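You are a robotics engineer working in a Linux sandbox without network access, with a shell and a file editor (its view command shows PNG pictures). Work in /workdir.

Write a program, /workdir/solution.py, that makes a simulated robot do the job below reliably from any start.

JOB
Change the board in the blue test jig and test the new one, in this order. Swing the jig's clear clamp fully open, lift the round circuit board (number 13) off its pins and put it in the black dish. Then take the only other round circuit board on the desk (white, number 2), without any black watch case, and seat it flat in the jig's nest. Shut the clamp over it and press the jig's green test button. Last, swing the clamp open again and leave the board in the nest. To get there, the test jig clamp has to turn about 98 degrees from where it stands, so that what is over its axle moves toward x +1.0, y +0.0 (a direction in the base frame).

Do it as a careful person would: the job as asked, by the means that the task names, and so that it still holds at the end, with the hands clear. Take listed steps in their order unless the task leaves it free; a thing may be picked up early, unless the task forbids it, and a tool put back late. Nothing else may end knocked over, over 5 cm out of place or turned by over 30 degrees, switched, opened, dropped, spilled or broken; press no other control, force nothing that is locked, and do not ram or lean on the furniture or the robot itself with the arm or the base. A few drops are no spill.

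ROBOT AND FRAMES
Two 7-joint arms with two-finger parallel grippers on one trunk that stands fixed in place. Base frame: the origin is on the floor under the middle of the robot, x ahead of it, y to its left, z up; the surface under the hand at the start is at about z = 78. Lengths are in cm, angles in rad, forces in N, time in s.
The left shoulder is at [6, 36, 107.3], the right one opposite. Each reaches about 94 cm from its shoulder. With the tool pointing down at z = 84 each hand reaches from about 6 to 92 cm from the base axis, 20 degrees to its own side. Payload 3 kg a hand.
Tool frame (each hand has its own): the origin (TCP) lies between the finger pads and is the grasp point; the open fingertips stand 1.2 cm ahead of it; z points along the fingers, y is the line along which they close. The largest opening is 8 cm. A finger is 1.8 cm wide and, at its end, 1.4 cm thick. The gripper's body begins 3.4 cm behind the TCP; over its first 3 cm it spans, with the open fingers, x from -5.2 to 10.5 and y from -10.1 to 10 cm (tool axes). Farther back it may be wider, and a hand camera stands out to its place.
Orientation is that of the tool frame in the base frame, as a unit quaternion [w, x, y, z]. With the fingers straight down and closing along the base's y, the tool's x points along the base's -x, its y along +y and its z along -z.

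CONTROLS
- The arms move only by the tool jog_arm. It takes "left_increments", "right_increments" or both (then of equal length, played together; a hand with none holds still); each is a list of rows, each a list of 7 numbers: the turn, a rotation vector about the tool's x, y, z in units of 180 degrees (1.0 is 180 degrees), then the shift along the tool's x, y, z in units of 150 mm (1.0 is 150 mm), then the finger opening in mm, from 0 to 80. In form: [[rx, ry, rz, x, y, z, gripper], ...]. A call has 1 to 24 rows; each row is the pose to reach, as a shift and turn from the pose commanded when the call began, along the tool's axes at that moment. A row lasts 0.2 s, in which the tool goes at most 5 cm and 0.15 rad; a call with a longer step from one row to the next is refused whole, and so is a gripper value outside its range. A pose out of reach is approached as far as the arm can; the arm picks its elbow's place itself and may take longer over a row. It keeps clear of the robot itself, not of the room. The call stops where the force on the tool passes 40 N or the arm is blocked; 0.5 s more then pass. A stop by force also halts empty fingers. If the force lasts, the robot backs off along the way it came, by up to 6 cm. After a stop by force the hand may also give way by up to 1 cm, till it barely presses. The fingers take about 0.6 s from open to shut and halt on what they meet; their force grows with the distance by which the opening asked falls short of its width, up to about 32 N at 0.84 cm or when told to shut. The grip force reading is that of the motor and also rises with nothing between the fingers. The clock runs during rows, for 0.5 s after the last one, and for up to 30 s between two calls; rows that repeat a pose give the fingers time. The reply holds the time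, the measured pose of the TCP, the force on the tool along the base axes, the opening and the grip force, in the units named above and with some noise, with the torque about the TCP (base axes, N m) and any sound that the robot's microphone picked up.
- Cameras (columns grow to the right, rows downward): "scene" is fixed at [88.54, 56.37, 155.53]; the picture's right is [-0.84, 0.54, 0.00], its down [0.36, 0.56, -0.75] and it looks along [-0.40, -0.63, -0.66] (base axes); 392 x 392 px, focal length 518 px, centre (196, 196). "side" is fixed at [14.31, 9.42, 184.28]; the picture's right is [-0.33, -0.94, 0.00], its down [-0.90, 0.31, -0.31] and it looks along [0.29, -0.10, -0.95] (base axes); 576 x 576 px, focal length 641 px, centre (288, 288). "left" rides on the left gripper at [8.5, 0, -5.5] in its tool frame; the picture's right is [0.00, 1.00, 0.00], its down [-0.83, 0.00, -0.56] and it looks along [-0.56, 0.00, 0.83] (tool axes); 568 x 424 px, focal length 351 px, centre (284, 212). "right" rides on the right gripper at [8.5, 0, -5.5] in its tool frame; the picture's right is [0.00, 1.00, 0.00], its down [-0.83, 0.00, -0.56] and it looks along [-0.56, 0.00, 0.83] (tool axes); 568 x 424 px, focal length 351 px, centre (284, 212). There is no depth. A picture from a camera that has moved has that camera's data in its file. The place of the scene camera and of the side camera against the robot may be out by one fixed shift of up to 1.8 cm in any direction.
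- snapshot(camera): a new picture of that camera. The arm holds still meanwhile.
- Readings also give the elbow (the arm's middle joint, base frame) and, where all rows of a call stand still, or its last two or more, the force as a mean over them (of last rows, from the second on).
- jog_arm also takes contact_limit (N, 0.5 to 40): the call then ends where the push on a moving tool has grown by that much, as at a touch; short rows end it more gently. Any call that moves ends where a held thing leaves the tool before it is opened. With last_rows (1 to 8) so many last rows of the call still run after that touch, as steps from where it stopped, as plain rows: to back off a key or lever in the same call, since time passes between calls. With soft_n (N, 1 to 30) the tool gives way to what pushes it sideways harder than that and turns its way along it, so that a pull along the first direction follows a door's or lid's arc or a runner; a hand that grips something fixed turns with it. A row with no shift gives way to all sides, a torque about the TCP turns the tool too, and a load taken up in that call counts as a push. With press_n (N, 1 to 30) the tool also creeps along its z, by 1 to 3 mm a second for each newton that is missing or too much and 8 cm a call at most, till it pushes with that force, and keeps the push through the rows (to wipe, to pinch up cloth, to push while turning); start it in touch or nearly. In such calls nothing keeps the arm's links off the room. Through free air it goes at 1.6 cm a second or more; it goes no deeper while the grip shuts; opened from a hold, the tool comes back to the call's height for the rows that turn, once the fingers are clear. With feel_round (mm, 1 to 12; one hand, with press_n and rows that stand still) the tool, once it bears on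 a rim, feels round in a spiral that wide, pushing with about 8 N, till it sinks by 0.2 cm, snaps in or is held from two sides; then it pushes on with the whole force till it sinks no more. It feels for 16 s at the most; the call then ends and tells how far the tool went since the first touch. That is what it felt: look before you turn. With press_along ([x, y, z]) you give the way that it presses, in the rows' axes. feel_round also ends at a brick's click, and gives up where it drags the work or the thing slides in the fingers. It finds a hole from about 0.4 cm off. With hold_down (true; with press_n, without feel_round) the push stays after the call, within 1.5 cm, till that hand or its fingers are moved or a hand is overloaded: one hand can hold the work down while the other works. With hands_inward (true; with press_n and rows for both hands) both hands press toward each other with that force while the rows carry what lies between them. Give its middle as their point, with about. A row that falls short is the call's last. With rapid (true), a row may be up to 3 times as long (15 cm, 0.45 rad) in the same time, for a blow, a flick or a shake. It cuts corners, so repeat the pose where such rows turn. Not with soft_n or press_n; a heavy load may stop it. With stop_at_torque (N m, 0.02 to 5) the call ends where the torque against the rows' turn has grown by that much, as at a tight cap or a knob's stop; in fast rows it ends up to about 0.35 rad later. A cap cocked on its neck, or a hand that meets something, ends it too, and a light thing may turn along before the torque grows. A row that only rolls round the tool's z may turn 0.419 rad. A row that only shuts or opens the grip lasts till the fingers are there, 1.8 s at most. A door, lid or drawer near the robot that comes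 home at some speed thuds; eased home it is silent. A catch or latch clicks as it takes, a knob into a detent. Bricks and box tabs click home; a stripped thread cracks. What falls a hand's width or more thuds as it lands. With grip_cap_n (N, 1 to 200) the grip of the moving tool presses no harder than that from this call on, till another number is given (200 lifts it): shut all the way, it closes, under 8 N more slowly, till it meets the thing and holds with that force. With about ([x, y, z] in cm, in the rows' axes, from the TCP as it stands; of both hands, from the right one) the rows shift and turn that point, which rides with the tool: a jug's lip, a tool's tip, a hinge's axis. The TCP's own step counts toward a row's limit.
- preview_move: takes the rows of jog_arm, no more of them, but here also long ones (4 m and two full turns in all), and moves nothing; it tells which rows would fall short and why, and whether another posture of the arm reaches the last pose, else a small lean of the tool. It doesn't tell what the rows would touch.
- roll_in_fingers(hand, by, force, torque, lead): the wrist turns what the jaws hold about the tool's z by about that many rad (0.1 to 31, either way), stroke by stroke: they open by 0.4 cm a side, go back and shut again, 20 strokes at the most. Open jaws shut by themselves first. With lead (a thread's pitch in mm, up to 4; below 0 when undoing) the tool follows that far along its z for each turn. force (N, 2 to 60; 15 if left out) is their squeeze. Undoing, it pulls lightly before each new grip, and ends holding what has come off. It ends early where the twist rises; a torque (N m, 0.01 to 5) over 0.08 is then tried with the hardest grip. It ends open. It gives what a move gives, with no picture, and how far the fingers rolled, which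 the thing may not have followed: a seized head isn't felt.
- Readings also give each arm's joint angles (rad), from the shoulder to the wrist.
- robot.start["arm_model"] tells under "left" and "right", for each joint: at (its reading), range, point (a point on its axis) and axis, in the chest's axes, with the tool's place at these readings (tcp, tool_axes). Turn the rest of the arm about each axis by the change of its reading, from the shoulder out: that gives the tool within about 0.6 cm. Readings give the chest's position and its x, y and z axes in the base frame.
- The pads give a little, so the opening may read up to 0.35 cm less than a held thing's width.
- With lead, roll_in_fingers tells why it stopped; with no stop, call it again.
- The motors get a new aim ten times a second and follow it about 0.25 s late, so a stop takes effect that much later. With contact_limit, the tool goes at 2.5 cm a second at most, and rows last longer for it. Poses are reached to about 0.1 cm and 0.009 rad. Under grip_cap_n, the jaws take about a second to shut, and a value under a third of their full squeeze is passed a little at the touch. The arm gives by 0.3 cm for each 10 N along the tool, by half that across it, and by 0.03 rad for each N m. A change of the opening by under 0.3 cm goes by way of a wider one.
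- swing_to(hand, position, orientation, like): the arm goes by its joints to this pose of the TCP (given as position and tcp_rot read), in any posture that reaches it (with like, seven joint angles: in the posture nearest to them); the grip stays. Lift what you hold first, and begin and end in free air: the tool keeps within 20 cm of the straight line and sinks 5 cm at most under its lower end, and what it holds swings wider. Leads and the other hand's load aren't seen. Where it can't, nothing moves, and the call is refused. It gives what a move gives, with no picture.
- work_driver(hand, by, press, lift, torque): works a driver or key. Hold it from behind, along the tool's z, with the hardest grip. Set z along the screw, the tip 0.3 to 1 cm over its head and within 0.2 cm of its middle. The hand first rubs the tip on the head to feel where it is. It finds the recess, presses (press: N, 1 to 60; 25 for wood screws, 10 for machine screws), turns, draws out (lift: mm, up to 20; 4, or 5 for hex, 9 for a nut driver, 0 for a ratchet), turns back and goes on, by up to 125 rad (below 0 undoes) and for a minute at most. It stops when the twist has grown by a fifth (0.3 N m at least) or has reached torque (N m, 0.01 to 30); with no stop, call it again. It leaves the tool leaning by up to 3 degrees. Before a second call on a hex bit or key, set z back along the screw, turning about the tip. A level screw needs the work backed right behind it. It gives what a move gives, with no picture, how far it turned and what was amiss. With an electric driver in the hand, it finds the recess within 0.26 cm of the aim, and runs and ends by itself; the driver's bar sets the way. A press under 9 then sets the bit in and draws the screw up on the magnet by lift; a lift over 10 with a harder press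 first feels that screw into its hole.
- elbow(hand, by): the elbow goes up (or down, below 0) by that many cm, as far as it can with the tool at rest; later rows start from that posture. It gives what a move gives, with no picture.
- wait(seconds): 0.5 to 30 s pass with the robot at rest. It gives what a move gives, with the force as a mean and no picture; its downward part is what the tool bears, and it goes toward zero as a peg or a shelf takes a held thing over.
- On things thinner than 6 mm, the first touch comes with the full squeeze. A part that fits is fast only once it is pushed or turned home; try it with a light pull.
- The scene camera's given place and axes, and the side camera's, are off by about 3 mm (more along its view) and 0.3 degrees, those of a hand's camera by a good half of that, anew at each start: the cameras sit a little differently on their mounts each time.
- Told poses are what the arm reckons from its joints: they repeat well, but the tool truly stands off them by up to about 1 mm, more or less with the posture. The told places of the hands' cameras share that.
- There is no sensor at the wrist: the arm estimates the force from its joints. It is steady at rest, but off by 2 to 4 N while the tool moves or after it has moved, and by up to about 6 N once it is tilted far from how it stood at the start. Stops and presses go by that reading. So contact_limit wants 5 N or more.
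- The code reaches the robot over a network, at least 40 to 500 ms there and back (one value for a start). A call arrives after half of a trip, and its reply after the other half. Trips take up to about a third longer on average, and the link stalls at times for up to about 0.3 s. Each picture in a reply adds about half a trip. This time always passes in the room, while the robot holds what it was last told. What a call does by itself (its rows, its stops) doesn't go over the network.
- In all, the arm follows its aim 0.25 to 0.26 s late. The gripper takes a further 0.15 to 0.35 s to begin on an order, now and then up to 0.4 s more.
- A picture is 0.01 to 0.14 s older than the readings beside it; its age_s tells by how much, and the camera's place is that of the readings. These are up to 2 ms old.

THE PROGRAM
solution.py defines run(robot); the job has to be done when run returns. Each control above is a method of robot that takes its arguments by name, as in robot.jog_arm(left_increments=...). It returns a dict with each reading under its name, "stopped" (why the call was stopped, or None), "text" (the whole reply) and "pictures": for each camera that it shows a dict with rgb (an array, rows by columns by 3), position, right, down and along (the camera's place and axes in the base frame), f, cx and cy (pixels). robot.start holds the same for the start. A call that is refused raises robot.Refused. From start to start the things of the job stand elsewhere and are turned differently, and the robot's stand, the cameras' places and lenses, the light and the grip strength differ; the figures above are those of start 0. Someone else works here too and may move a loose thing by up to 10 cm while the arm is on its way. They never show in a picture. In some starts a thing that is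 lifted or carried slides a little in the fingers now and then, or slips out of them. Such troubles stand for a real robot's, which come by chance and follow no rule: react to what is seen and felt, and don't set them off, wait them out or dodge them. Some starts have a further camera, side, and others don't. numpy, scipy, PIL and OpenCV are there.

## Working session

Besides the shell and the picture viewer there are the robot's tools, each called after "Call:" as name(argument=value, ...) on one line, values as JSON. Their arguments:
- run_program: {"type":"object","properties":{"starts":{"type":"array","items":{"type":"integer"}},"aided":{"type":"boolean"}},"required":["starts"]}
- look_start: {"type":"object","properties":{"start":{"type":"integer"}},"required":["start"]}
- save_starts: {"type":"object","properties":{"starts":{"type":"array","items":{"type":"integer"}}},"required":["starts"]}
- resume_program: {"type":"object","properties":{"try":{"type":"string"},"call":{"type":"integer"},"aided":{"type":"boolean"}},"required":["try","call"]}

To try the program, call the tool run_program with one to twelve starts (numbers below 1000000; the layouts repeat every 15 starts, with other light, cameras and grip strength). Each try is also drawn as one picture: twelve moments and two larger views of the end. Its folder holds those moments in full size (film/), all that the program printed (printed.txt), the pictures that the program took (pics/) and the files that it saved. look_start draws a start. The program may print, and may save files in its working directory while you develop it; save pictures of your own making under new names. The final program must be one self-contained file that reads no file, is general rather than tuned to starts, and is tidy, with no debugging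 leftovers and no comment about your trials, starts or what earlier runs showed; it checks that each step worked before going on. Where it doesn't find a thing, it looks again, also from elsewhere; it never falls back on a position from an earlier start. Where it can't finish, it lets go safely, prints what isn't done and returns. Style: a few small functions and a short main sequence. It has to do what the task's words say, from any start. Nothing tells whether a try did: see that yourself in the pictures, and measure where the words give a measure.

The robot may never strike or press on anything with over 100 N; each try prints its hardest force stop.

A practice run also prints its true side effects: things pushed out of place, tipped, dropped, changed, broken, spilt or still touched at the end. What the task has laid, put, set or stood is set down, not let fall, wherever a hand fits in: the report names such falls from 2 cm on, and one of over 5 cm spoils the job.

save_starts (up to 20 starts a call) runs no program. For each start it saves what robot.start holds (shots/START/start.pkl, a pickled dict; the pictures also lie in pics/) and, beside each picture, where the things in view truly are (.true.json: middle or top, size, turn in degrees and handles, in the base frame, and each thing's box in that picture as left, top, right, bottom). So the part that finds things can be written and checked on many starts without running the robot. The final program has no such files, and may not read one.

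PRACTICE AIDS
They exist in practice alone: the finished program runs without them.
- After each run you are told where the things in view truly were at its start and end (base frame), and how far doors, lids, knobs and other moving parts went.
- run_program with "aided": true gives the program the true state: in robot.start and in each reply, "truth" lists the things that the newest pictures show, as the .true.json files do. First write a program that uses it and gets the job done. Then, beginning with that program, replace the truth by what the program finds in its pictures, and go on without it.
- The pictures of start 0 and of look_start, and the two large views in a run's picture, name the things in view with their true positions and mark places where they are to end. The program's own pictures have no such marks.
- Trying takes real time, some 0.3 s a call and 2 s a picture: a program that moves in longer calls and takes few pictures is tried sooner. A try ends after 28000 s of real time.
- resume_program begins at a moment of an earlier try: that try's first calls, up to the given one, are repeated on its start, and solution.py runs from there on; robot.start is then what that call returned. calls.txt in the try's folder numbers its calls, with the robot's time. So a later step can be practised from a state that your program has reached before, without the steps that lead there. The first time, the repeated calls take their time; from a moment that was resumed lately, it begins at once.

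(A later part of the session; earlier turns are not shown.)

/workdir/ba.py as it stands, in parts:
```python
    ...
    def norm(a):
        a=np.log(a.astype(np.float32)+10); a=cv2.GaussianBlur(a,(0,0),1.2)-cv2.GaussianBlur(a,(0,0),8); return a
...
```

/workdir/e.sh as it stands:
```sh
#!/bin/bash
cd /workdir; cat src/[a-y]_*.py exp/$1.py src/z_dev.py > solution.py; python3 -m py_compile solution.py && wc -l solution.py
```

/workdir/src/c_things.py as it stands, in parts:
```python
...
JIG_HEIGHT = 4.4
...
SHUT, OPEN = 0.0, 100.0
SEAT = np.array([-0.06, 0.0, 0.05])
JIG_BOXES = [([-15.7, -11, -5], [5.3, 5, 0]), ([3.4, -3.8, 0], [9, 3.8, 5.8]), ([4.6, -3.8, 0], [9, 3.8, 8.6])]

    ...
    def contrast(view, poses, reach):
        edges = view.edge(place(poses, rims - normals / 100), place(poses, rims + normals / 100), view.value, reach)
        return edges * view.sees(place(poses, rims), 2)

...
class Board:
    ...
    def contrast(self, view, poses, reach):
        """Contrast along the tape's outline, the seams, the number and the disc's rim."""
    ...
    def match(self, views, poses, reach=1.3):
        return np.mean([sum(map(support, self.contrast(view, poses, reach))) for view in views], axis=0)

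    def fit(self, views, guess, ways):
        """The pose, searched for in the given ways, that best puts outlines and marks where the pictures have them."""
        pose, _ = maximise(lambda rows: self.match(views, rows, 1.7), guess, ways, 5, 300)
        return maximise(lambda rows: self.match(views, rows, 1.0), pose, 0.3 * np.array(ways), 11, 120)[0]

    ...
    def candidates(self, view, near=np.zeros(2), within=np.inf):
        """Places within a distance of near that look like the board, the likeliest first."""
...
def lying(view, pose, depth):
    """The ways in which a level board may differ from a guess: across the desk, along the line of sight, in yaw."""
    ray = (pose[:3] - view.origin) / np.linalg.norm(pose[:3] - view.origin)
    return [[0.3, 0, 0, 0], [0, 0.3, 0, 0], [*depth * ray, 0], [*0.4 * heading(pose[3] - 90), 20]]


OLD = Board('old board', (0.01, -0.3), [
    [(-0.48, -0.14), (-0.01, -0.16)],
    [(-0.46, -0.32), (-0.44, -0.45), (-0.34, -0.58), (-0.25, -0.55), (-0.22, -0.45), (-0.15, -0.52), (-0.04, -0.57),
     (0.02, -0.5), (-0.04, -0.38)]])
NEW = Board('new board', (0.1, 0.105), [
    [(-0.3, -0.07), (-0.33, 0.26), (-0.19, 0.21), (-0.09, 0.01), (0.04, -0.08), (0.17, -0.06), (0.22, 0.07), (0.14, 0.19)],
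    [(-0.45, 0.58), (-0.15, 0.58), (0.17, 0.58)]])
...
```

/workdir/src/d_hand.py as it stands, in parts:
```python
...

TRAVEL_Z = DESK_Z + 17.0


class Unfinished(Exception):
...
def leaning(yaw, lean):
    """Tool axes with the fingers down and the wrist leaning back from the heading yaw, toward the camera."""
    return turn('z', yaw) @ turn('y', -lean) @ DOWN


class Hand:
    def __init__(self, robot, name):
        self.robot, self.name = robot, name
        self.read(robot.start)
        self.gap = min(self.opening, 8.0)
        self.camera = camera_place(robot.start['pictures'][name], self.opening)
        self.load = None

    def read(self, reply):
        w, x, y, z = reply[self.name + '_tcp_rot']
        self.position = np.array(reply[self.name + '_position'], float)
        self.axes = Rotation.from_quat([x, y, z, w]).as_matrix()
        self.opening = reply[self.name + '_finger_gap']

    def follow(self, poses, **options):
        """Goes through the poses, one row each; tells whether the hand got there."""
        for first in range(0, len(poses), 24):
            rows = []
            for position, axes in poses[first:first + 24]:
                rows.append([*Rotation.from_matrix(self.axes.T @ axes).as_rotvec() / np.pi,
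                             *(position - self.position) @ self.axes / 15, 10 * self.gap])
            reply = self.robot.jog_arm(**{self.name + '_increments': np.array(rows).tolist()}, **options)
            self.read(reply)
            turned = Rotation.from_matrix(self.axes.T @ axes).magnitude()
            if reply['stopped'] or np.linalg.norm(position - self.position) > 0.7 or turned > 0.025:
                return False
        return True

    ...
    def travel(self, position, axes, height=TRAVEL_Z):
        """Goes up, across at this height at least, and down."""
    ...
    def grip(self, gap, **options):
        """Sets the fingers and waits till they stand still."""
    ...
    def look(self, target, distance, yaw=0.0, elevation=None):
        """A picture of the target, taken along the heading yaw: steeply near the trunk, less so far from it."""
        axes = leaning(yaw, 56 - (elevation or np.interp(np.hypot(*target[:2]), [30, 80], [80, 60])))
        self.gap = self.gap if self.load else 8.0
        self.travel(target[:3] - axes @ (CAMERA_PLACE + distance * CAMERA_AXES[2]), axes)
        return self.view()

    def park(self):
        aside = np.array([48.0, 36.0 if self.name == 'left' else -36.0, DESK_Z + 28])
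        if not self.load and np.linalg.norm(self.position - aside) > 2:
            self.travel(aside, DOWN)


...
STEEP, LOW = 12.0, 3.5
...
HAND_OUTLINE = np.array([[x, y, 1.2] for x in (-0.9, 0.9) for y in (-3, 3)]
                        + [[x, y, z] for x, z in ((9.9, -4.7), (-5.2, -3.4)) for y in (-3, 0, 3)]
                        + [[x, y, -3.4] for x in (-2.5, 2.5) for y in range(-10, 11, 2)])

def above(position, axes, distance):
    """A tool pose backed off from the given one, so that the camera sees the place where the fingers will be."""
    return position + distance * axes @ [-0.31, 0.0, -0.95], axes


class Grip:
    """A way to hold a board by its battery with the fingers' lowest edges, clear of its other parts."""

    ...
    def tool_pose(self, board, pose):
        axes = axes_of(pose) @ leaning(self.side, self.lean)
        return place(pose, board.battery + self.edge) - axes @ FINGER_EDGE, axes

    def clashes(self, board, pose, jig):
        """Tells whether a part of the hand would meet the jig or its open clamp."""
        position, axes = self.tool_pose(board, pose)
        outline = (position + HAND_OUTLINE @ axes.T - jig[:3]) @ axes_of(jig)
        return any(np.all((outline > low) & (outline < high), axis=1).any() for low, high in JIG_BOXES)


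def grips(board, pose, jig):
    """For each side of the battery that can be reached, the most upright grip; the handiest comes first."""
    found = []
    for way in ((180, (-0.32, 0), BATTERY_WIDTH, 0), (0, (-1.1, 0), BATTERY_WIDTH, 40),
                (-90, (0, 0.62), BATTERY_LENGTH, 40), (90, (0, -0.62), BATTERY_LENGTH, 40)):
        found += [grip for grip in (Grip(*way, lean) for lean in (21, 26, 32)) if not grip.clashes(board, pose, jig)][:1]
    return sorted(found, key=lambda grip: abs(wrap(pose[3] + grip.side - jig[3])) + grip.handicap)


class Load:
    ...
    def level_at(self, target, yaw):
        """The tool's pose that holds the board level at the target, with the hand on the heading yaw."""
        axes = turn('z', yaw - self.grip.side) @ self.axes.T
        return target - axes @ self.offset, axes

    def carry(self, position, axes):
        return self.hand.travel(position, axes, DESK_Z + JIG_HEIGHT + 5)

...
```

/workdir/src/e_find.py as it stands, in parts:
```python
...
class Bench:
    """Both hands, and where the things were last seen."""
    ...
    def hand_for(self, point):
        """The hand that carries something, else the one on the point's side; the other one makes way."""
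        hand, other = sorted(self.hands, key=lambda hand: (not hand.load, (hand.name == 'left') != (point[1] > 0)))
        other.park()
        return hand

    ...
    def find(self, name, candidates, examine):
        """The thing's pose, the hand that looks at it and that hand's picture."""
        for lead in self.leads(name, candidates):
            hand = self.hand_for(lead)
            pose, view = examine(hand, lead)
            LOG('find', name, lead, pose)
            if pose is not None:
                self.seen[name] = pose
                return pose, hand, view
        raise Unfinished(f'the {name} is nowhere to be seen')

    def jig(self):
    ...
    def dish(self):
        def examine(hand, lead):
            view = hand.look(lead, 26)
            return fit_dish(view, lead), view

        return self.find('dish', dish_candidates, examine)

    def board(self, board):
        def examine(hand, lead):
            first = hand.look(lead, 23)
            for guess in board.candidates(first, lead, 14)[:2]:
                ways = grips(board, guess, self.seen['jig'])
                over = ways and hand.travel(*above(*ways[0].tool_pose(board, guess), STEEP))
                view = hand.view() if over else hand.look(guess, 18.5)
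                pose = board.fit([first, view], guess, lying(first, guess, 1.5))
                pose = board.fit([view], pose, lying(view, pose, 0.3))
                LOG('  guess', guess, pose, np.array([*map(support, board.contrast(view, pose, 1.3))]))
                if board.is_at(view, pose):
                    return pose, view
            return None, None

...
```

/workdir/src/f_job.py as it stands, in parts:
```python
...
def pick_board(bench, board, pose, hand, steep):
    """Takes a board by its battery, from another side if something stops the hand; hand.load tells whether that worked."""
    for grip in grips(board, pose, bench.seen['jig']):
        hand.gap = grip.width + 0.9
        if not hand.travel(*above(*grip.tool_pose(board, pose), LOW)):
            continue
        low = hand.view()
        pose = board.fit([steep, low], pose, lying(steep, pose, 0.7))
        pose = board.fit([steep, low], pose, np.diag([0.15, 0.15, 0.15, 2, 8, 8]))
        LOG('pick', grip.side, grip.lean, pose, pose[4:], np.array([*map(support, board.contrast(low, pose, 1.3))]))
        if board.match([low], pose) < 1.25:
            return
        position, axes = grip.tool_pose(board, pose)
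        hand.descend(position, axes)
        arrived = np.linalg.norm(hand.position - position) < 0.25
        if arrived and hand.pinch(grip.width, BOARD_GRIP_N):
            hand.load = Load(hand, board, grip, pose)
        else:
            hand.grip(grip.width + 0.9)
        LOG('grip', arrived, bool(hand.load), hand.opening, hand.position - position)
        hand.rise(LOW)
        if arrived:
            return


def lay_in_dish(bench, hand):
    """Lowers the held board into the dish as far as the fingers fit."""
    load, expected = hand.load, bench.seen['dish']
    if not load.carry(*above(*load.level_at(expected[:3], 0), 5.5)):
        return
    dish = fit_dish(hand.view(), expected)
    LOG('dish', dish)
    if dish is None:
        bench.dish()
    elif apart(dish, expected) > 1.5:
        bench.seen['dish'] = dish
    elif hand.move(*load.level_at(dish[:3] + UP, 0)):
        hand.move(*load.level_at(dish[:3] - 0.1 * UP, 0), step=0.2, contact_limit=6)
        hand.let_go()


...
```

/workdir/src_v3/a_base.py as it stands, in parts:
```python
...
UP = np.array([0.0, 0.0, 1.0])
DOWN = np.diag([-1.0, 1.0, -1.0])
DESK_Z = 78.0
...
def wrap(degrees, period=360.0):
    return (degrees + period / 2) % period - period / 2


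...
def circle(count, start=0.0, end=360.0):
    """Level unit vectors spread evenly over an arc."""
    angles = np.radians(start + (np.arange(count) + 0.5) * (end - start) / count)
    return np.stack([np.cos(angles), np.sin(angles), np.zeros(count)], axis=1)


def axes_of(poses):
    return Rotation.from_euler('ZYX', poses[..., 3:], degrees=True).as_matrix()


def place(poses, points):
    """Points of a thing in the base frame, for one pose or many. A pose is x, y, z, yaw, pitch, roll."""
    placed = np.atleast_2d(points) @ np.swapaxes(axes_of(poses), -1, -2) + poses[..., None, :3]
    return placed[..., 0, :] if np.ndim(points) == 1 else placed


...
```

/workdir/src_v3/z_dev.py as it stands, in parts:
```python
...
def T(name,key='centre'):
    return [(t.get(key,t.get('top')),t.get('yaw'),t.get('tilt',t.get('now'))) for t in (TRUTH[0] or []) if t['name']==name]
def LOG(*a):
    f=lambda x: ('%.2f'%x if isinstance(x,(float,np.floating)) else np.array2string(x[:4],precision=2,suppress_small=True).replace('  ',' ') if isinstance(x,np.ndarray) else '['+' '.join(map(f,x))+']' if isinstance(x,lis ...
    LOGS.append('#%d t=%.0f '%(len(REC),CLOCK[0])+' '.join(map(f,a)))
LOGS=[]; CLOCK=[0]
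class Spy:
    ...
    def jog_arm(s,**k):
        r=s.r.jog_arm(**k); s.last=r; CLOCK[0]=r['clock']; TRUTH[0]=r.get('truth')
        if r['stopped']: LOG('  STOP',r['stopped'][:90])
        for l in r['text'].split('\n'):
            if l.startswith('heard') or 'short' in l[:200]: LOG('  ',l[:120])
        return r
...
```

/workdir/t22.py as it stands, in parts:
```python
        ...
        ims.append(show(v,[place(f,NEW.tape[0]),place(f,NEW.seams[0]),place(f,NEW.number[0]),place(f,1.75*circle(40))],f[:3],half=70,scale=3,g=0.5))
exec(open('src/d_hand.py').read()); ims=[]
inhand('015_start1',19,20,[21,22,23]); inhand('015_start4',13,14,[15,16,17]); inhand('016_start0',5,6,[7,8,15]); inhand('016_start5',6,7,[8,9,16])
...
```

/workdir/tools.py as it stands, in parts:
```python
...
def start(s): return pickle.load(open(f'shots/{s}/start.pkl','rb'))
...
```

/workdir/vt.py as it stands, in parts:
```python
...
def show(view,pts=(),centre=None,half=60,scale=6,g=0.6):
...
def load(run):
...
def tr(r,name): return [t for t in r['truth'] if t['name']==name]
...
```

```bash
cd /workdir && cat > t1.py <<'E'
from vt import *
R=load('025_start11')
ims=[]
print(tr(R[22],'circuit board')[0])
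for i in (20,21,22):
    r=R[i]; t=tr(r,'circuit board')[0]; p=np.r_[t['centre'],t['yaw']+180,0,0]-[0,0,.1,0,0,0]
    v=r['v']
    f=np.array([64.09,14.55,82.8,84.92,-18.6,2.63])
    print(i,r['tag'],p,f,np.array([*map(support,OLD.contrast(v,f,1.3))]),np.linalg.norm(v.origin-p[:3]))
    ims.append(show(v,[place(f,OLD.number[0]),place(f,OLD.tape[0]),place(f,OLD.seams[0]),place(f,1.75*circle(60))],p[:3],half=75,scale=3))
    ims.append(show(v,[],p[:3],half=75,scale=3))
im=np.vstack([np.hstack(ims[0::2]),np.hstack(ims[1::2])])
cv2.imwrite('o.png',np.uint8(im)[...,::-1])
E
python3 t1.py
```

```text
{'name': 'circuit board', 'centre': [64.1, 14.6, 82.9], 'size': [3.5, 3.5, 0.8], 'yaw': -93.0, 'tilt': 21, 'foot_top_z': [81.8, 84.0]}
20 examine<find<board [64.1 14.6 82.8 87.   0.   0. ] [ 64.09  14.55  82.8   84.92 -18.6    2.63] [0.54 0.06 0.18 0.7 ] 22.10530243958185
21 examine<find<board [64.1 14.6 82.8 87.   0.   0. ] [ 64.09  14.55  82.8   84.92 -18.6    2.63] [0.59 0.38 0.34 0.81] 17.805057023591
22 pick_board<transfer<move_old_board [64.1 14.6 82.8 87.   0.   0. ] [ 64.09  14.55  82.8   84.92 -18.6    2.63] [0.35 0.01 0.28 0.54] 11.982841147537554
```

View /workdir/o.png

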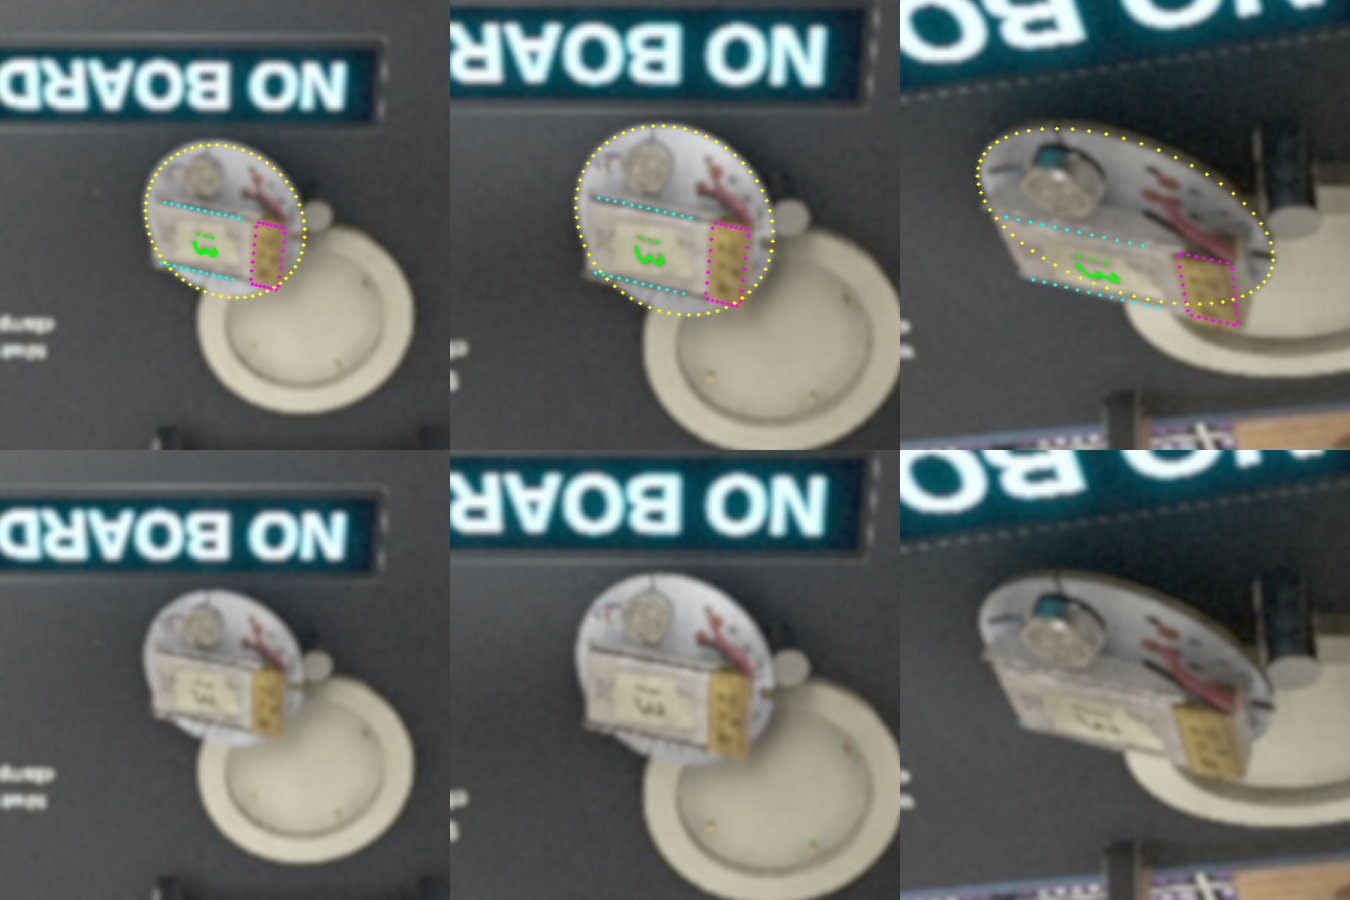

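```bash
cd /workdir && cat > exp/prev.py <<'E'

def run(robot):
    bench = Bench(robot)
    hand = bench.hands[0]
    def rows(poses):
        return [[*Rotation.from_matrix(hand.axes.T @ axes).as_rotvec() / np.pi, *(position - hand.position) @ hand.axes / 15, 80] for position, axes in poses]
    first = True
    for p in ([35, 28, 80.5], [32, 34, 80.5], [34, 7, 80.5]):
        for yaw in (0, -45, -90, 45, 90):
            axes = leaning(yaw, 21); P = np.array(p, float)
            r = robot.preview_move(left_increments=np.array(rows([above(P, axes, 7), (P, axes)])).tolist())
            if first: LOG(str({k: (v if k != 'pictures' else '') for k, v in r.items()})[:900]); first = False
            LOG(p, yaw, r['text'][:260].replace('\n', ' | '))
    for k in range(2):
        hand.travel(np.array([34, 7, 84.]), leaning(0, 21))
        hand.travel(np.array([34, 7, 97.]), leaning(0, -20))
        hand.travel(np.array([44, 7, 84.]), leaning(0, 21))
        LOG(str(robot.last['left_joint angles']))
    hand.park()
    LOG(str(robot.last['left_joint angles']))
    w = Rotation.from_matrix(DOWN).as_quat()
    r = robot.swing_to(hand='left', position=[48, 36, 106], orientation=[w[3], *w[:3]], like=robot.start['left_joint angles'])
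    LOG(r['text'][:900])
    LOG(str(list(r.keys())))
E
./e.sh prev
```

```text
913 solution.py
```

Call:
run_program(starts=[10])

```text
start 10: the program ran to its end; ended at 20 s after 26 calls; force stops 0; side effects: none; picture: runs/026_start10/film.png
truly, at the start (base frame, cm): test jig clamp middle [66.7, 16.5, 83.7], turned to 0.0 degrees (shut 0.0, open 100.0); circuit board middle [66.7, 16.5, 82.5], turned -90.0 degrees; parts dish middle [35.0, 28.1, 79.2], turned 123.0 degrees; circuit board middle [74.6, -15.7, 79.5], turned -90.0 degrees; test jig nest top [66.7, 16.5, 82.0], turned -90.0 degrees; test jig test button middle [58.4, 13.5, 82.1], slid to -0.0 (shut 0.0, open 0.2); charger power switch middle [53.7, 44.9, 81.7], slid to 0.0 (shut 0.0, open 1.2); test jig power switch middle [54.5, 12.9, 82.7], slid to 1.2 (shut 0.0, open 1.2); test jig erase button middle [58.4, 9.1, 82.1], slid to -0.0 (shut 0.0, open 0.2); charger middle [56.5, 36.5, 79.7], turned -90.0 degrees; twin-tip probe middle [68.0, 39.9, 78.6], turned -90.0 degrees; multimeter dial middle [73.1, 53.5, 82.1], turned to 0.0 degrees (shut 0.0, open 120.0); test jig flash button middle [58.4, 17.9, 82.1], slid to -0.0 (shut 0.0, open 0.2); test jig middle [61.5, 13.5, 80.9], turned -90.0 degrees; probe lead middle [73.4, 43.5, 78.7]; wristwatch middle [67.1, -15.2, 80.2], turned -90.0 degrees
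truly, at the end (base frame, cm): test jig clamp middle [66.7, 16.5, 83.7], turned to 0.0 degrees (shut 0.0, open 100.0); circuit board middle [66.7, 16.5, 82.5], turned -90.0 degrees; parts dish middle [35.0, 28.1, 79.2], turned 123.0 degrees; circuit board middle [74.6, -15.7, 79.5], turned -90.0 degrees; test jig nest top [66.7, 16.5, 82.0], turned -90.0 degrees; test jig test button middle [58.4, 13.5, 82.1], slid to -0.0 (shut 0.0, open 0.2); charger power switch middle [53.7, 44.9, 81.7], slid to 0.0 (shut 0.0, open 1.2); charger middle [56.5, 36.5, 79.7], turned -90.0 degrees; test jig flash button middle [58.4, 17.9, 82.1], slid to -0.0 (shut 0.0, open 0.2); test jig power switch middle [54.5, 12.9, 82.7], slid to 1.2 (shut 0.0, open 1.2); test jig erase button middle [58.4, 9.1, 82.1], slid to -0.0 (shut 0.0, open 0.2); twin-tip probe middle [68.0, 39.9, 78.6], turned -90.0 degrees; test jig middle [61.5, 13.5, 80.9], turned -90.0 degrees; probe lead middle [73.4, 43.5, 78.7]; wristwatch middle [67.1, -15.2, 80.2], turned -90.0 degrees; build list middle [56.0, -25.7, 78.0], its own corners [[51.8, -14.5, 78.0], [48.9, -35.3, 78.0], [60.3, -36.9, 78.0], [63.2, -16.1, 78.0]], 100% lying open
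truly, parts that move: test jig clamp turns from 0 (shut) to 100 (open) degrees: 0 at the start, 0 to 0 on the way, 0 at the end; test jig test button slides from 0 (shut) to 2 (open) mm: -0 at the start, -0 to -0 on the way, -0 at the end; charger power switch slides from 0 (shut) to 12 (open) mm: 0 at the start, 0 to 0 on the way, 0 at the end; test jig power switch slides from 0 (shut) to 12 (open) mm: 12 at the start, 12 to 12 on the way, 12 at the end; test jig erase button slides from 0 (shut) to 2 (open) mm: -0 at the start, -0 to -0 on the way, -0 at the end; multimeter dial turns from 0 (shut) to 120 (open) degrees: 0 at the start, 0 to 0 on the way, 0 at the end; test jig flash button slides from 0 (shut) to 2 (open) mm: -0 at the start, -0 to -0 on the way, -0 at the end; first part of the stud strap turns from -40 (shut) to 40 (open) degrees: -0.3 at the start, -0.3 to -0.3 on the way, -0.3 at the end
```

```bash
cd /workdir && cat runs/026_start10/log.txt
```

```text
#0 t=0 {'stopped': None, 'text': 'left hand would fall short: row 1 (row 1: joint 4 at its end (1 is at the shoulder); short by 3.4 cm and 0.035 rad; another posture of the arm reaches the last pose)', 'left hand would fall short': 'row 1 (row 1: joint 4 at its end (1 is at the shoulder); short by 3.4 cm and 0.035 rad; another posture of the arm reaches the last pose)', 'pictures': ''}
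#0 t=0 [35 28 80.50] 0 left hand would fall short: row 1 (row 1: joint 4 at its end (1 is at the shoulder); short by 3.4 cm and 0.035 rad; another posture of the arm reaches the last pose)
#0 t=0 [35 28 80.50] -45 left hand would fall short: row 1 (row 1: joint 4 at its end (1 is at the shoulder); short by 2.0 cm and 0.052 rad; another posture of the arm reaches the last pose)
#0 t=0 [35 28 80.50] -90 every row is in reach
#0 t=0 [35 28 80.50] 45 every row is in reach
#0 t=0 [35 28 80.50] 90 every row is in reach
#0 t=0 [32 34 80.50] 0 left hand would fall short: row 1, 2 (row 1: joint 4 at its end (1 is at the shoulder); short by 8.3 cm and 0.087 rad; no clear posture reaches the last pose from here; it does with the tool turned by [-0.244, 0.0, -0.087] rad about the base axes)
#0 t=0 [32 34 80.50] -45 left hand would fall short: row 1, 2 (row 1: joint 4 at its end (1 is at the shoulder); short by 6.3 cm and 0.157 rad; another posture of the arm reaches the last pose)
#0 t=0 [32 34 80.50] -90 every row is in reach
#0 t=0 [32 34 80.50] 45 left hand would fall short: row 1, 2 (row 1: the arm would meet the robot's body; short by 7.3 cm and 0.175 rad; another posture of the arm reaches the last pose)
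#0 t=0 [32 34 80.50] 90 every row is in reach
#0 t=0 [34 7 80.50] 0 every row is in reach
#0 t=0 [34 7 80.50] -45 every row is in reach
#0 t=0 [34 7 80.50] -90 every row is in reach
#0 t=0 [34 7 80.50] 45 every row is in reach
#0 t=0 [34 7 80.50] 90 left hand would fall short: row 1, 2 (row 1: the arm would meet the other arm; short by 13.5 cm and 0.454 rad; another posture of the arm reaches the last pose)
#0 t=9    left hand out of reach, approached as far as the arm can: row 5 (row 5: the arm would meet the other arm; short by 2.0 c
#0 t=11    left hand out of reach, approached as far as the arm can: row 1 (row 1: the arm would meet the other arm; short by 2.3 c
#0 t=11 [0.031, -0.304, 0.791, 2.651, 0.346, 0.763, 0.536]
#0 t=14    left hand out of reach, approached as far as the arm can: row 5 (row 5: the arm would meet the other arm; short by 2.0 c
#0 t=17    left hand out of reach, approached as far as the arm can: row 1 (row 1: the arm would meet the other arm; short by 2.4 c
#0 t=17 [0.01, -0.311, 0.812, 2.649, 0.356, 0.773, 0.529]
#0 t=20 [-0.265, -0.386, 0.248, 2.496, 0.117, 1.026, -0.094]
#0 t=20 clock: 20.5
left_position: [48.0, 36.04, 105.99]
left_tcp_rot: [-0.001, -0.001, 1.0, 0.002]
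left_contact_force: [-1.0, 0.0, 0.9]
left_wrist_torque: [-0.08, -0.12, -0.15]
left_finger_gap: 8.0
left_grasp_force: 0.1
left_joint angles: [-0.23, -0.382, 0.218, 2.492, 0.091, 1.026, -0.073]
left_elbow: [2.19, 33.31, 139.59]
right_position: [40.79, -4.55, 106.14]
right_tcp_rot: [0.0, 0.0, 1.0, 0.0]
right_contact_force: [-0.6, 0.4, 0.3]
right_wrist_torque: [0.1, -0.03, -0.05]
right_finger_gap: 8.0
right_grasp_force: 0.1
right_joint angles: [0.632, -0.223, 0.098, 2.346, 0.026, 1.019, 0.716]
right_elbow: [6.31, -34.81, 139.89]
chest position: [0.0, 0.01, 107.3]
chest axes: [[1.0, 0.0, 0.0], [0.0, 1.0, -0.0001], [0.0, 0.0001, 1.0]]
#0 t=20 ['stopped', 'text', 'clock', 'left_position', 'left_tcp_rot', 'left_contact_force', 'left_wrist_torque', 'left_finger_gap', 'left_grasp_force', 'left_joint angles', 'left_elbow', 'right_position', 'right_tcp_rot', 'right_contact_force', 'right_wrist_torque', 'right_finger_gap', 'right_grasp_force', 'right_joint angles', 'right_elbow', 'chest position', 'chest axes', 'pictures']
```

```bash
cd /workdir && for f in $(grep -l "left the tool" runs/*/log.txt runs/*/printed.txt 2>/dev/null); do echo == $f; grep -B2 -A3 "left the tool" $f | grep -vE "find jig|find dish" | cut -c1-150; done 2>&1 | head -70
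```

```text
== runs/015_start9/log.txt
#14 t=97 pick 3.50 [ 79.63 -15.66 79.4 132.64] 1.28 0.11
#14 t=109 grip 1.39 [ 0.01 -0.01 0.01]
#15 t=115   STOP stopped in row 9 (right hand): the held thing left the tool; the commanded pose is now the
#15 t=115    heard: thud
#16 t=125 check NO BOARD [71.79 16.59 82.34 -0.05] []
== runs/021_start9/log.txt
#63 t=476 pick 180 [ 71.76  16.64  82.41 -180.45] [ 0.3 -0.23] [0.41 0.77 0.75 0.59]
#63 t=487 grip 1.39 [-0.02 0.01 0.05]
#63 t=493   STOP stopped in row 8 (left hand): the held thing left the tool; the commanded pose is now the 
#64 t=497 check NO BOARD [[ 0.15 -0.06  0.  169.71]]
#64 t=497 RESULT ('plain', (0, 0)) False [([73.1, 17.1, 82.8], -43.0, 0)] [([71.7, 16.5, 82.0], -90.0, None)]
== runs/025_start11/log.txt
#10 t=65 pick -90 21 [66.66 16.43 82.52 88.98] [-0.12 1.12] [0.42 0.28 0.22 0.52]
#10 t=77 grip True True 2.82 [ 0.02 -0.01 -0.05]
#10 t=84   STOP stopped in row 8 (left hand): the held thing left the tool; the commanded pose is now the 
#13 t=106   guess [64.09 14.49 82.7 77.28] [64.54 14.38 82.09 75.94] [0.44 0.24 0.32 0.42]
#13 t=106 find old board [59.31 11.07 85.85 89.66] [64.54 14.38 82.09 75.94]
== runs/025_start9/log.txt
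#10 t=57 pick -90 21 [71.73 16.59 82.44 89.79] [-1.04 -1.62] [0.38 0.21 0.58 0.6 ]
#10 t=68 grip True True 2.81 [-0.02 0.03 0.02]
#10 t=77   STOP stopped in row 24 (left hand): the held thing left the tool; the commanded pose is now the
#13 t=90   guess [41.53 10.2 78.75 98.35] [41.54 10.21 78.42 97.52] [0.51 0.65 0.54 1.14]
#13 t=90 find old board [38.58 8.54 85.57 90.42] [41.54 10.21 78.42 97.52]
```

```bash
cd /workdir && cat > ed.py <<'E'
def sub(f,a,b):
    f='/workdir/src/'+f; s=open(f).read(); assert s.count(a)==1,(f,a,s.count(a)); open(f,'w').write(s.replace(a,b))
E
python3 - <<'E'
import sys; sys.path.insert(0,'/workdir')
from ed import sub
sub('d_hand.py','''TRAVEL_Z = DESK_Z + 17.0
''','''TRAVEL_Z = DESK_Z + 17.0
ELBOW_UP = [0.0, -0.37, 0.0, 2.49, 0.0, 1.02, 0.0]
''')
sub('d_hand.py','''        self.robot, self.name = robot, name
''','''        self.robot, self.name, self.side = robot, name, 1 if name == 'left' else -1
''')
sub('d_hand.py','''        self.opening = reply[self.name + '_finger_gap']
''','''        self.opening = reply[self.name + '_finger_gap']
        self.twisted = abs(reply[self.name + '_joint angles'][2]) > 0.6

    def rows(self, poses):
        rows = [[*Rotation.from_matrix(self.axes.T @ axes).as_rotvec() / np.pi,
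                 *(position - self.position) @ self.axes / 15, 10 * self.gap] for position, axes in poses]
        return {self.name + '_increments': np.array(rows).tolist()}

    def reaches(self, position, axes):
        """Tells whether the arm could come down on this pose from where it is."""
        reply = self.robot.preview_move(**self.rows([above(position, axes, 8), (position, axes)]))
        return f'{self.name} hand would fall short' not in reply
''')
sub('d_hand.py','''            rows = []
            for position, axes in poses[first:first + 24]:
                rows.append([*Rotation.from_matrix(self.axes.T @ axes).as_rotvec() / np.pi,
                             *(position - self.position) @ self.axes / 15, 10 * self.gap])
            reply = self.robot.jog_arm(**{self.name + '_increments': np.array(rows).tolist()}, **options)
            self.read(reply)
''','''            reply = self.robot.jog_arm(**self.rows(poses[first:first + 24]), **options)
            self.read(reply)
            position, axes = poses[:first + 24][-1]
''')
sub('d_hand.py','''        aside = np.array([48.0, 36.0 if self.name == 'left' else -36.0, DESK_Z + 28])
        if not self.load and np.linalg.norm(self.position - aside) > 2:
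            self.travel(aside, DOWN)
''','''        """Takes an empty hand out of the way, and untwists its arm there."""
        aside = np.array([48.0, 36.0 * self.side, DESK_Z + 28])
        if self.load:
            return
        if np.linalg.norm(self.position - aside) > 2:
            self.travel(aside, DOWN)
        if self.twisted and self.position[2] > aside[2] - 5:
            self.read(self.robot.swing_to(hand=self.name, position=aside.tolist(), orientation=[0, 0, 1, 0], like=ELBOW_UP))
''')
sub('d_hand.py','''def above(position, axes, distance):
    """A tool pose backed off from the given one, so that the camera sees the place where the fingers will be."""
    return position + distance * axes @ [-0.31, 0.0, -0.95], axes


''','')
sub('d_hand.py','''class Hand:
''','''def above(position, axes, distance):
    """A tool pose backed off from the given one, so that the camera sees the place where the fingers will be."""
    return position + distance * axes @ [-0.31, 0.0, -0.95], axes


class Hand:
''')
sub('d_hand.py','''        """Tells whether a part of the hand would meet the jig or its open clamp."""
        position, axes = self.tool_pose(board, pose)
        outline = (position + HAND_OUTLINE @ axes.T - jig[:3]) @ axes_of(jig)
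        return any(np.all((outline > low) & (outline < high), axis=1).any() for low, high in JIG_BOXES)


def grips(board, pose, jig):
    """For each side of the battery that can be reached, the most upright grip; the handiest comes first."""''','''        """Tells whether a part of the hand would meet the desk, the jig or its open clamp."""
        position, axes = self.tool_pose(board, pose)
        outline = (position + HAND_OUTLINE @ axes.T - jig[:3]) @ axes_of(jig)
        return any(np.all((outline > low) & (outline < high), axis=1).any() for low, high in OBSTACLES)


def grips(hand, board, pose, jig):
    """For each side of the battery that the hand can reach, the most upright grip; the handiest comes first."""''')
sub('d_hand.py','''    return sorted(found, key=lambda grip: abs(wrap(pose[3] + grip.side - jig[3])) + grip.handicap)
''','''    found.sort(key=lambda grip: abs(wrap(pose[3] + grip.side - jig[3])) + grip.handicap)
    return (grip for grip in found if hand.reaches(*grip.tool_pose(board, pose)))
''')
sub('c_things.py','''JIG_BOXES = [([-15.7, -11, -5], [5.3, 5, 0]), ([3.4, -3.8, 0], [9, 3.8, 5.8]), ([4.6, -3.8, 0], [9, 3.8, 8.6])]''',
'''OBSTACLES = [([-200, -200, -50], [200, 200, -JIG_HEIGHT - 0.3]), ([-15.7, -11, -5], [5.3, 5, -0.3]),
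             ([3.4, -3.8, 0], [9, 3.8, 5.8]), ([4.6, -3.8, 0], [9, 3.8, 8.6])]''')
sub('e_find.py','''        hand, other = sorted(self.hands, key=lambda hand: (not hand.load, (hand.name == 'left') != (point[1] > 0)))
        other.park()
''','''        hand, other = sorted(self.hands, key=lambda hand: (not hand.load, hand.side * point[1] < 0))
        other.park()
        if hand.twisted:
            hand.park()
''')
sub('e_find.py','''                ways = grips(board, guess, self.seen['jig'])
                over = ways and hand.travel(*above(*ways[0].tool_pose(board, guess), STEEP))
                view = hand.view() if over else hand.look(guess, 18.5)
                pose = board.fit([first, view], guess, lying(first, guess, 1.5))
                pose = board.fit([view], pose, lying(view, pose, 0.3))
                LOG('  guess', guess, pose, np.array''','''                grip = next(grips(hand, board, guess, self.seen['jig']), None)
                over = grip and hand.travel(*above(*grip.tool_pose(board, guess), STEEP))
                view = hand.view() if over else hand.look(guess, 18.5)
                pose = board.fit([first, view], guess, lying(first, guess, 1.5))
                pose = board.fit([view], pose, lying(view, pose, 0.3))
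                pose = max(pose, board.fit([first, view], pose, np.diag([0.3, 0.3, 0.8, 10, 25, 25])),
                           key=lambda pose: board.match([view], pose))
                LOG('  guess', guess, pose, pose[4:], np.array''')
sub('f_job.py','''    for grip in grips(board, pose, bench.seen['jig']):''','''    for grip in grips(hand, board, pose, bench.seen['jig']):''')
sub('f_job.py','''< 1.25:''','''< 1.0:''')
sub('f_job.py','''    if not load.carry(*above(*load.level_at(expected[:3], 0), 5.5)):
        return
''','''    yaws = hand.side * np.array([0, -45, -90, 45, 90])
    yaw = next((yaw for yaw in yaws if hand.reaches(*load.level_at(expected[:3], yaw))), 0)
    if not load.carry(*above(*load.level_at(expected[:3], yaw), 5.5)):
        return
''')
sub('f_job.py','''dish[:3] + UP, 0)''','''dish[:3] + UP, yaw)''')
sub('f_job.py','''dish[:3] - 0.1 * UP, 0)''','''dish[:3] - 0.1 * UP, yaw)''')
E
cat >> src/z_dev.py <<'E'
E
./b.sh; cat > t3.py <<'E'
from vt import *
import time
for run,i in (('025_start11',20),('025_start11',11),('025_start11',14),('025_start9',11),('025_start9',20),('025_start9',7),('025_start8',7),('025_start10',8)):
    R=load(run); first,view=R[i]['v'],R[i+1]['v']; k=0 if 'old' in R[i+1]['tag'] or run.endswith('11') or i<15 else 1
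    t=tr(R[i+1],'circuit board'); t=t[min(k,len(t)-1)]; board=(OLD,NEW)[k]
    t0=time.time()
    for guess in board.candidates(first,np.array(t['centre']),14)[:1]:
        pose = board.fit([first, view], guess, lying(first, guess, 1.5))
        pose = board.fit([view], pose, lying(view, pose, 0.3))
        p2=board.fit([first, view], pose, np.diag([0.3, 0.3, 0.8, 10, 25, 25]))
        print(run,i,t['centre'],t['yaw'],t.get('tilt'),pose,round(board.match([view],pose),2),p2,round(board.match([view],p2),2),round(time.time()-t0,1))
E
python3 t3.py
```

```text
911 solution.py
025_start11 20 [64.1, 14.6, 82.9] -93.0 21 [64.24 14.48 82.49 77.46  0.    0.  ] 1.69 [ 63.95  14.55  83.02  84.72 -18.15   4.68] 2.06 4.3
025_start11 11 [64.1, 14.6, 82.9] -93.0 21 [64.54 14.38 82.09 75.94  0.    0.  ] 1.42 [ 64.09  14.53  82.72  85.89 -17.55   2.05] 1.9 4.4
025_start11 14 [64.1, 14.6, 82.9] -93.0 21 [64.57 14.38 82.14 72.17  0.    0.  ] 1.36 [ 64.05  14.5   82.82  84.88 -17.98   3.34] 1.9 6.0
025_start9 11 [41.6, 10.1, 78.4] -83.0 0 [41.54 10.21 78.42 97.52  0.    0.  ] 2.84 [41.7  10.24 78.18 99.12 -1.89 -0.88] 2.76 1.2
025_start9 20 [79.6, -15.7, 79.5] -90.0 0 [ 79.57 -15.66  79.66 130.4    0.     0.  ] 3.16 [ 79.63 -15.74  79.52 130.28   0.71   0.62] 3.12 2.5
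025_start9 7 [71.7, 16.5, 82.5] -90.0 0 [71.81 16.59 82.29 88.91  0.    0.  ] 2.5 [71.82 16.59 82.25 89.91 -1.88 -0.07] 2.45 4.7
025_start8 7 [66.7, 11.5, 82.5] -90.0 0 [66.8  11.5  82.37 88.78  0.    0.  ] 2.51 [66.59 11.5  82.74 90.73 -2.77  3.63] 2.45 5.4
025_start10 8 [66.7, 16.5, 82.5] -90.0 0 [66.75 16.44 82.43 90.01  0.    0.  ] 1.98 [66.75 16.45 82.42 89.64 -0.29  0.65] 1.98 5.8
```

```bash
cd /workdir && python3 - <<'E'
import sys; sys.path.insert(0,'/workdir')
from ed import sub
sub('e_find.py','''                pose = board.fit([view], pose, lying(view, pose, 0.3))
                pose = max(pose, board.fit([first, view], pose, np.diag([0.3, 0.3, 0.8, 10, 25, 25])),
                           key=lambda pose: board.match([view], pose))
''','''                pose = board.fit([first, view], pose, np.diag([0.3, 0.3, 0.8, 10, 25, 25]))
''')
sub('e_find.py','''            LOG('find', name, lead, pose)''','''            LOG('find', name, lead, pose, T('circuit board') if 'board' in name else '')''')
sub('z_dev.py','''        r=s.r.jog_arm(**k); s.last=r;''','''        import sys
        f=sys._getframe(1); names=[]
        while f: names.append(f.f_code.co_name); f=f.f_back
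        key=[n for n in k if n.endswith('increments')][0]; rows=np.array(k[key]); slip=False
        if SLIP[0]>0 and 'carry' in names and 'put_back' not in names:
            w,x,y,z=s.last[key.replace('increments','tcp_rot')]; A=Rotation.from_quat([x,y,z,w]).as_matrix()
            lat=np.linalg.norm((rows[:,3:6]@A.T*15)[:,:2],axis=1); hit=np.nonzero((np.diff(lat,prepend=0)>0.5)&(RNG.random(len(lat))<SLIP[1]))[0]
            if len(hit) and hit[0]+4<=len(rows):
                rows=rows[:hit[0]+4]; rows[hit[0]:,6]=10*s.last[key.replace('increments','finger_gap')]+8; k[key]=rows.tolist(); slip=True; SLIP[0]-=1
        r=s.r.jog_arm(**k)
        if slip: r=dict(r,stopped='EMULATED SLIP')
        s.last=r;''')
sub('z_dev.py','LOGS=[];','SLIP=globals().get("SLIP",[0,0]); RNG=np.random.default_rng(); LOGS=[];')
E
cat > exp/slip.py <<'E'

SLIP=[8,0.15]
TRIES=16
E
cat > lg.sh <<'E'
#!/bin/bash
# short log
for d in "$@"; do echo "== $d"; grep -vE "find jig|refit|find dish.*\] *$|over nest|it sank|  guess| dish \[|clamp .* (READY|LID OPEN)" runs/$d/log.txt | cut -c1-175; done
E
chmod +x lg.sh; ./e.sh slip
```

```text
923 solution.py
```

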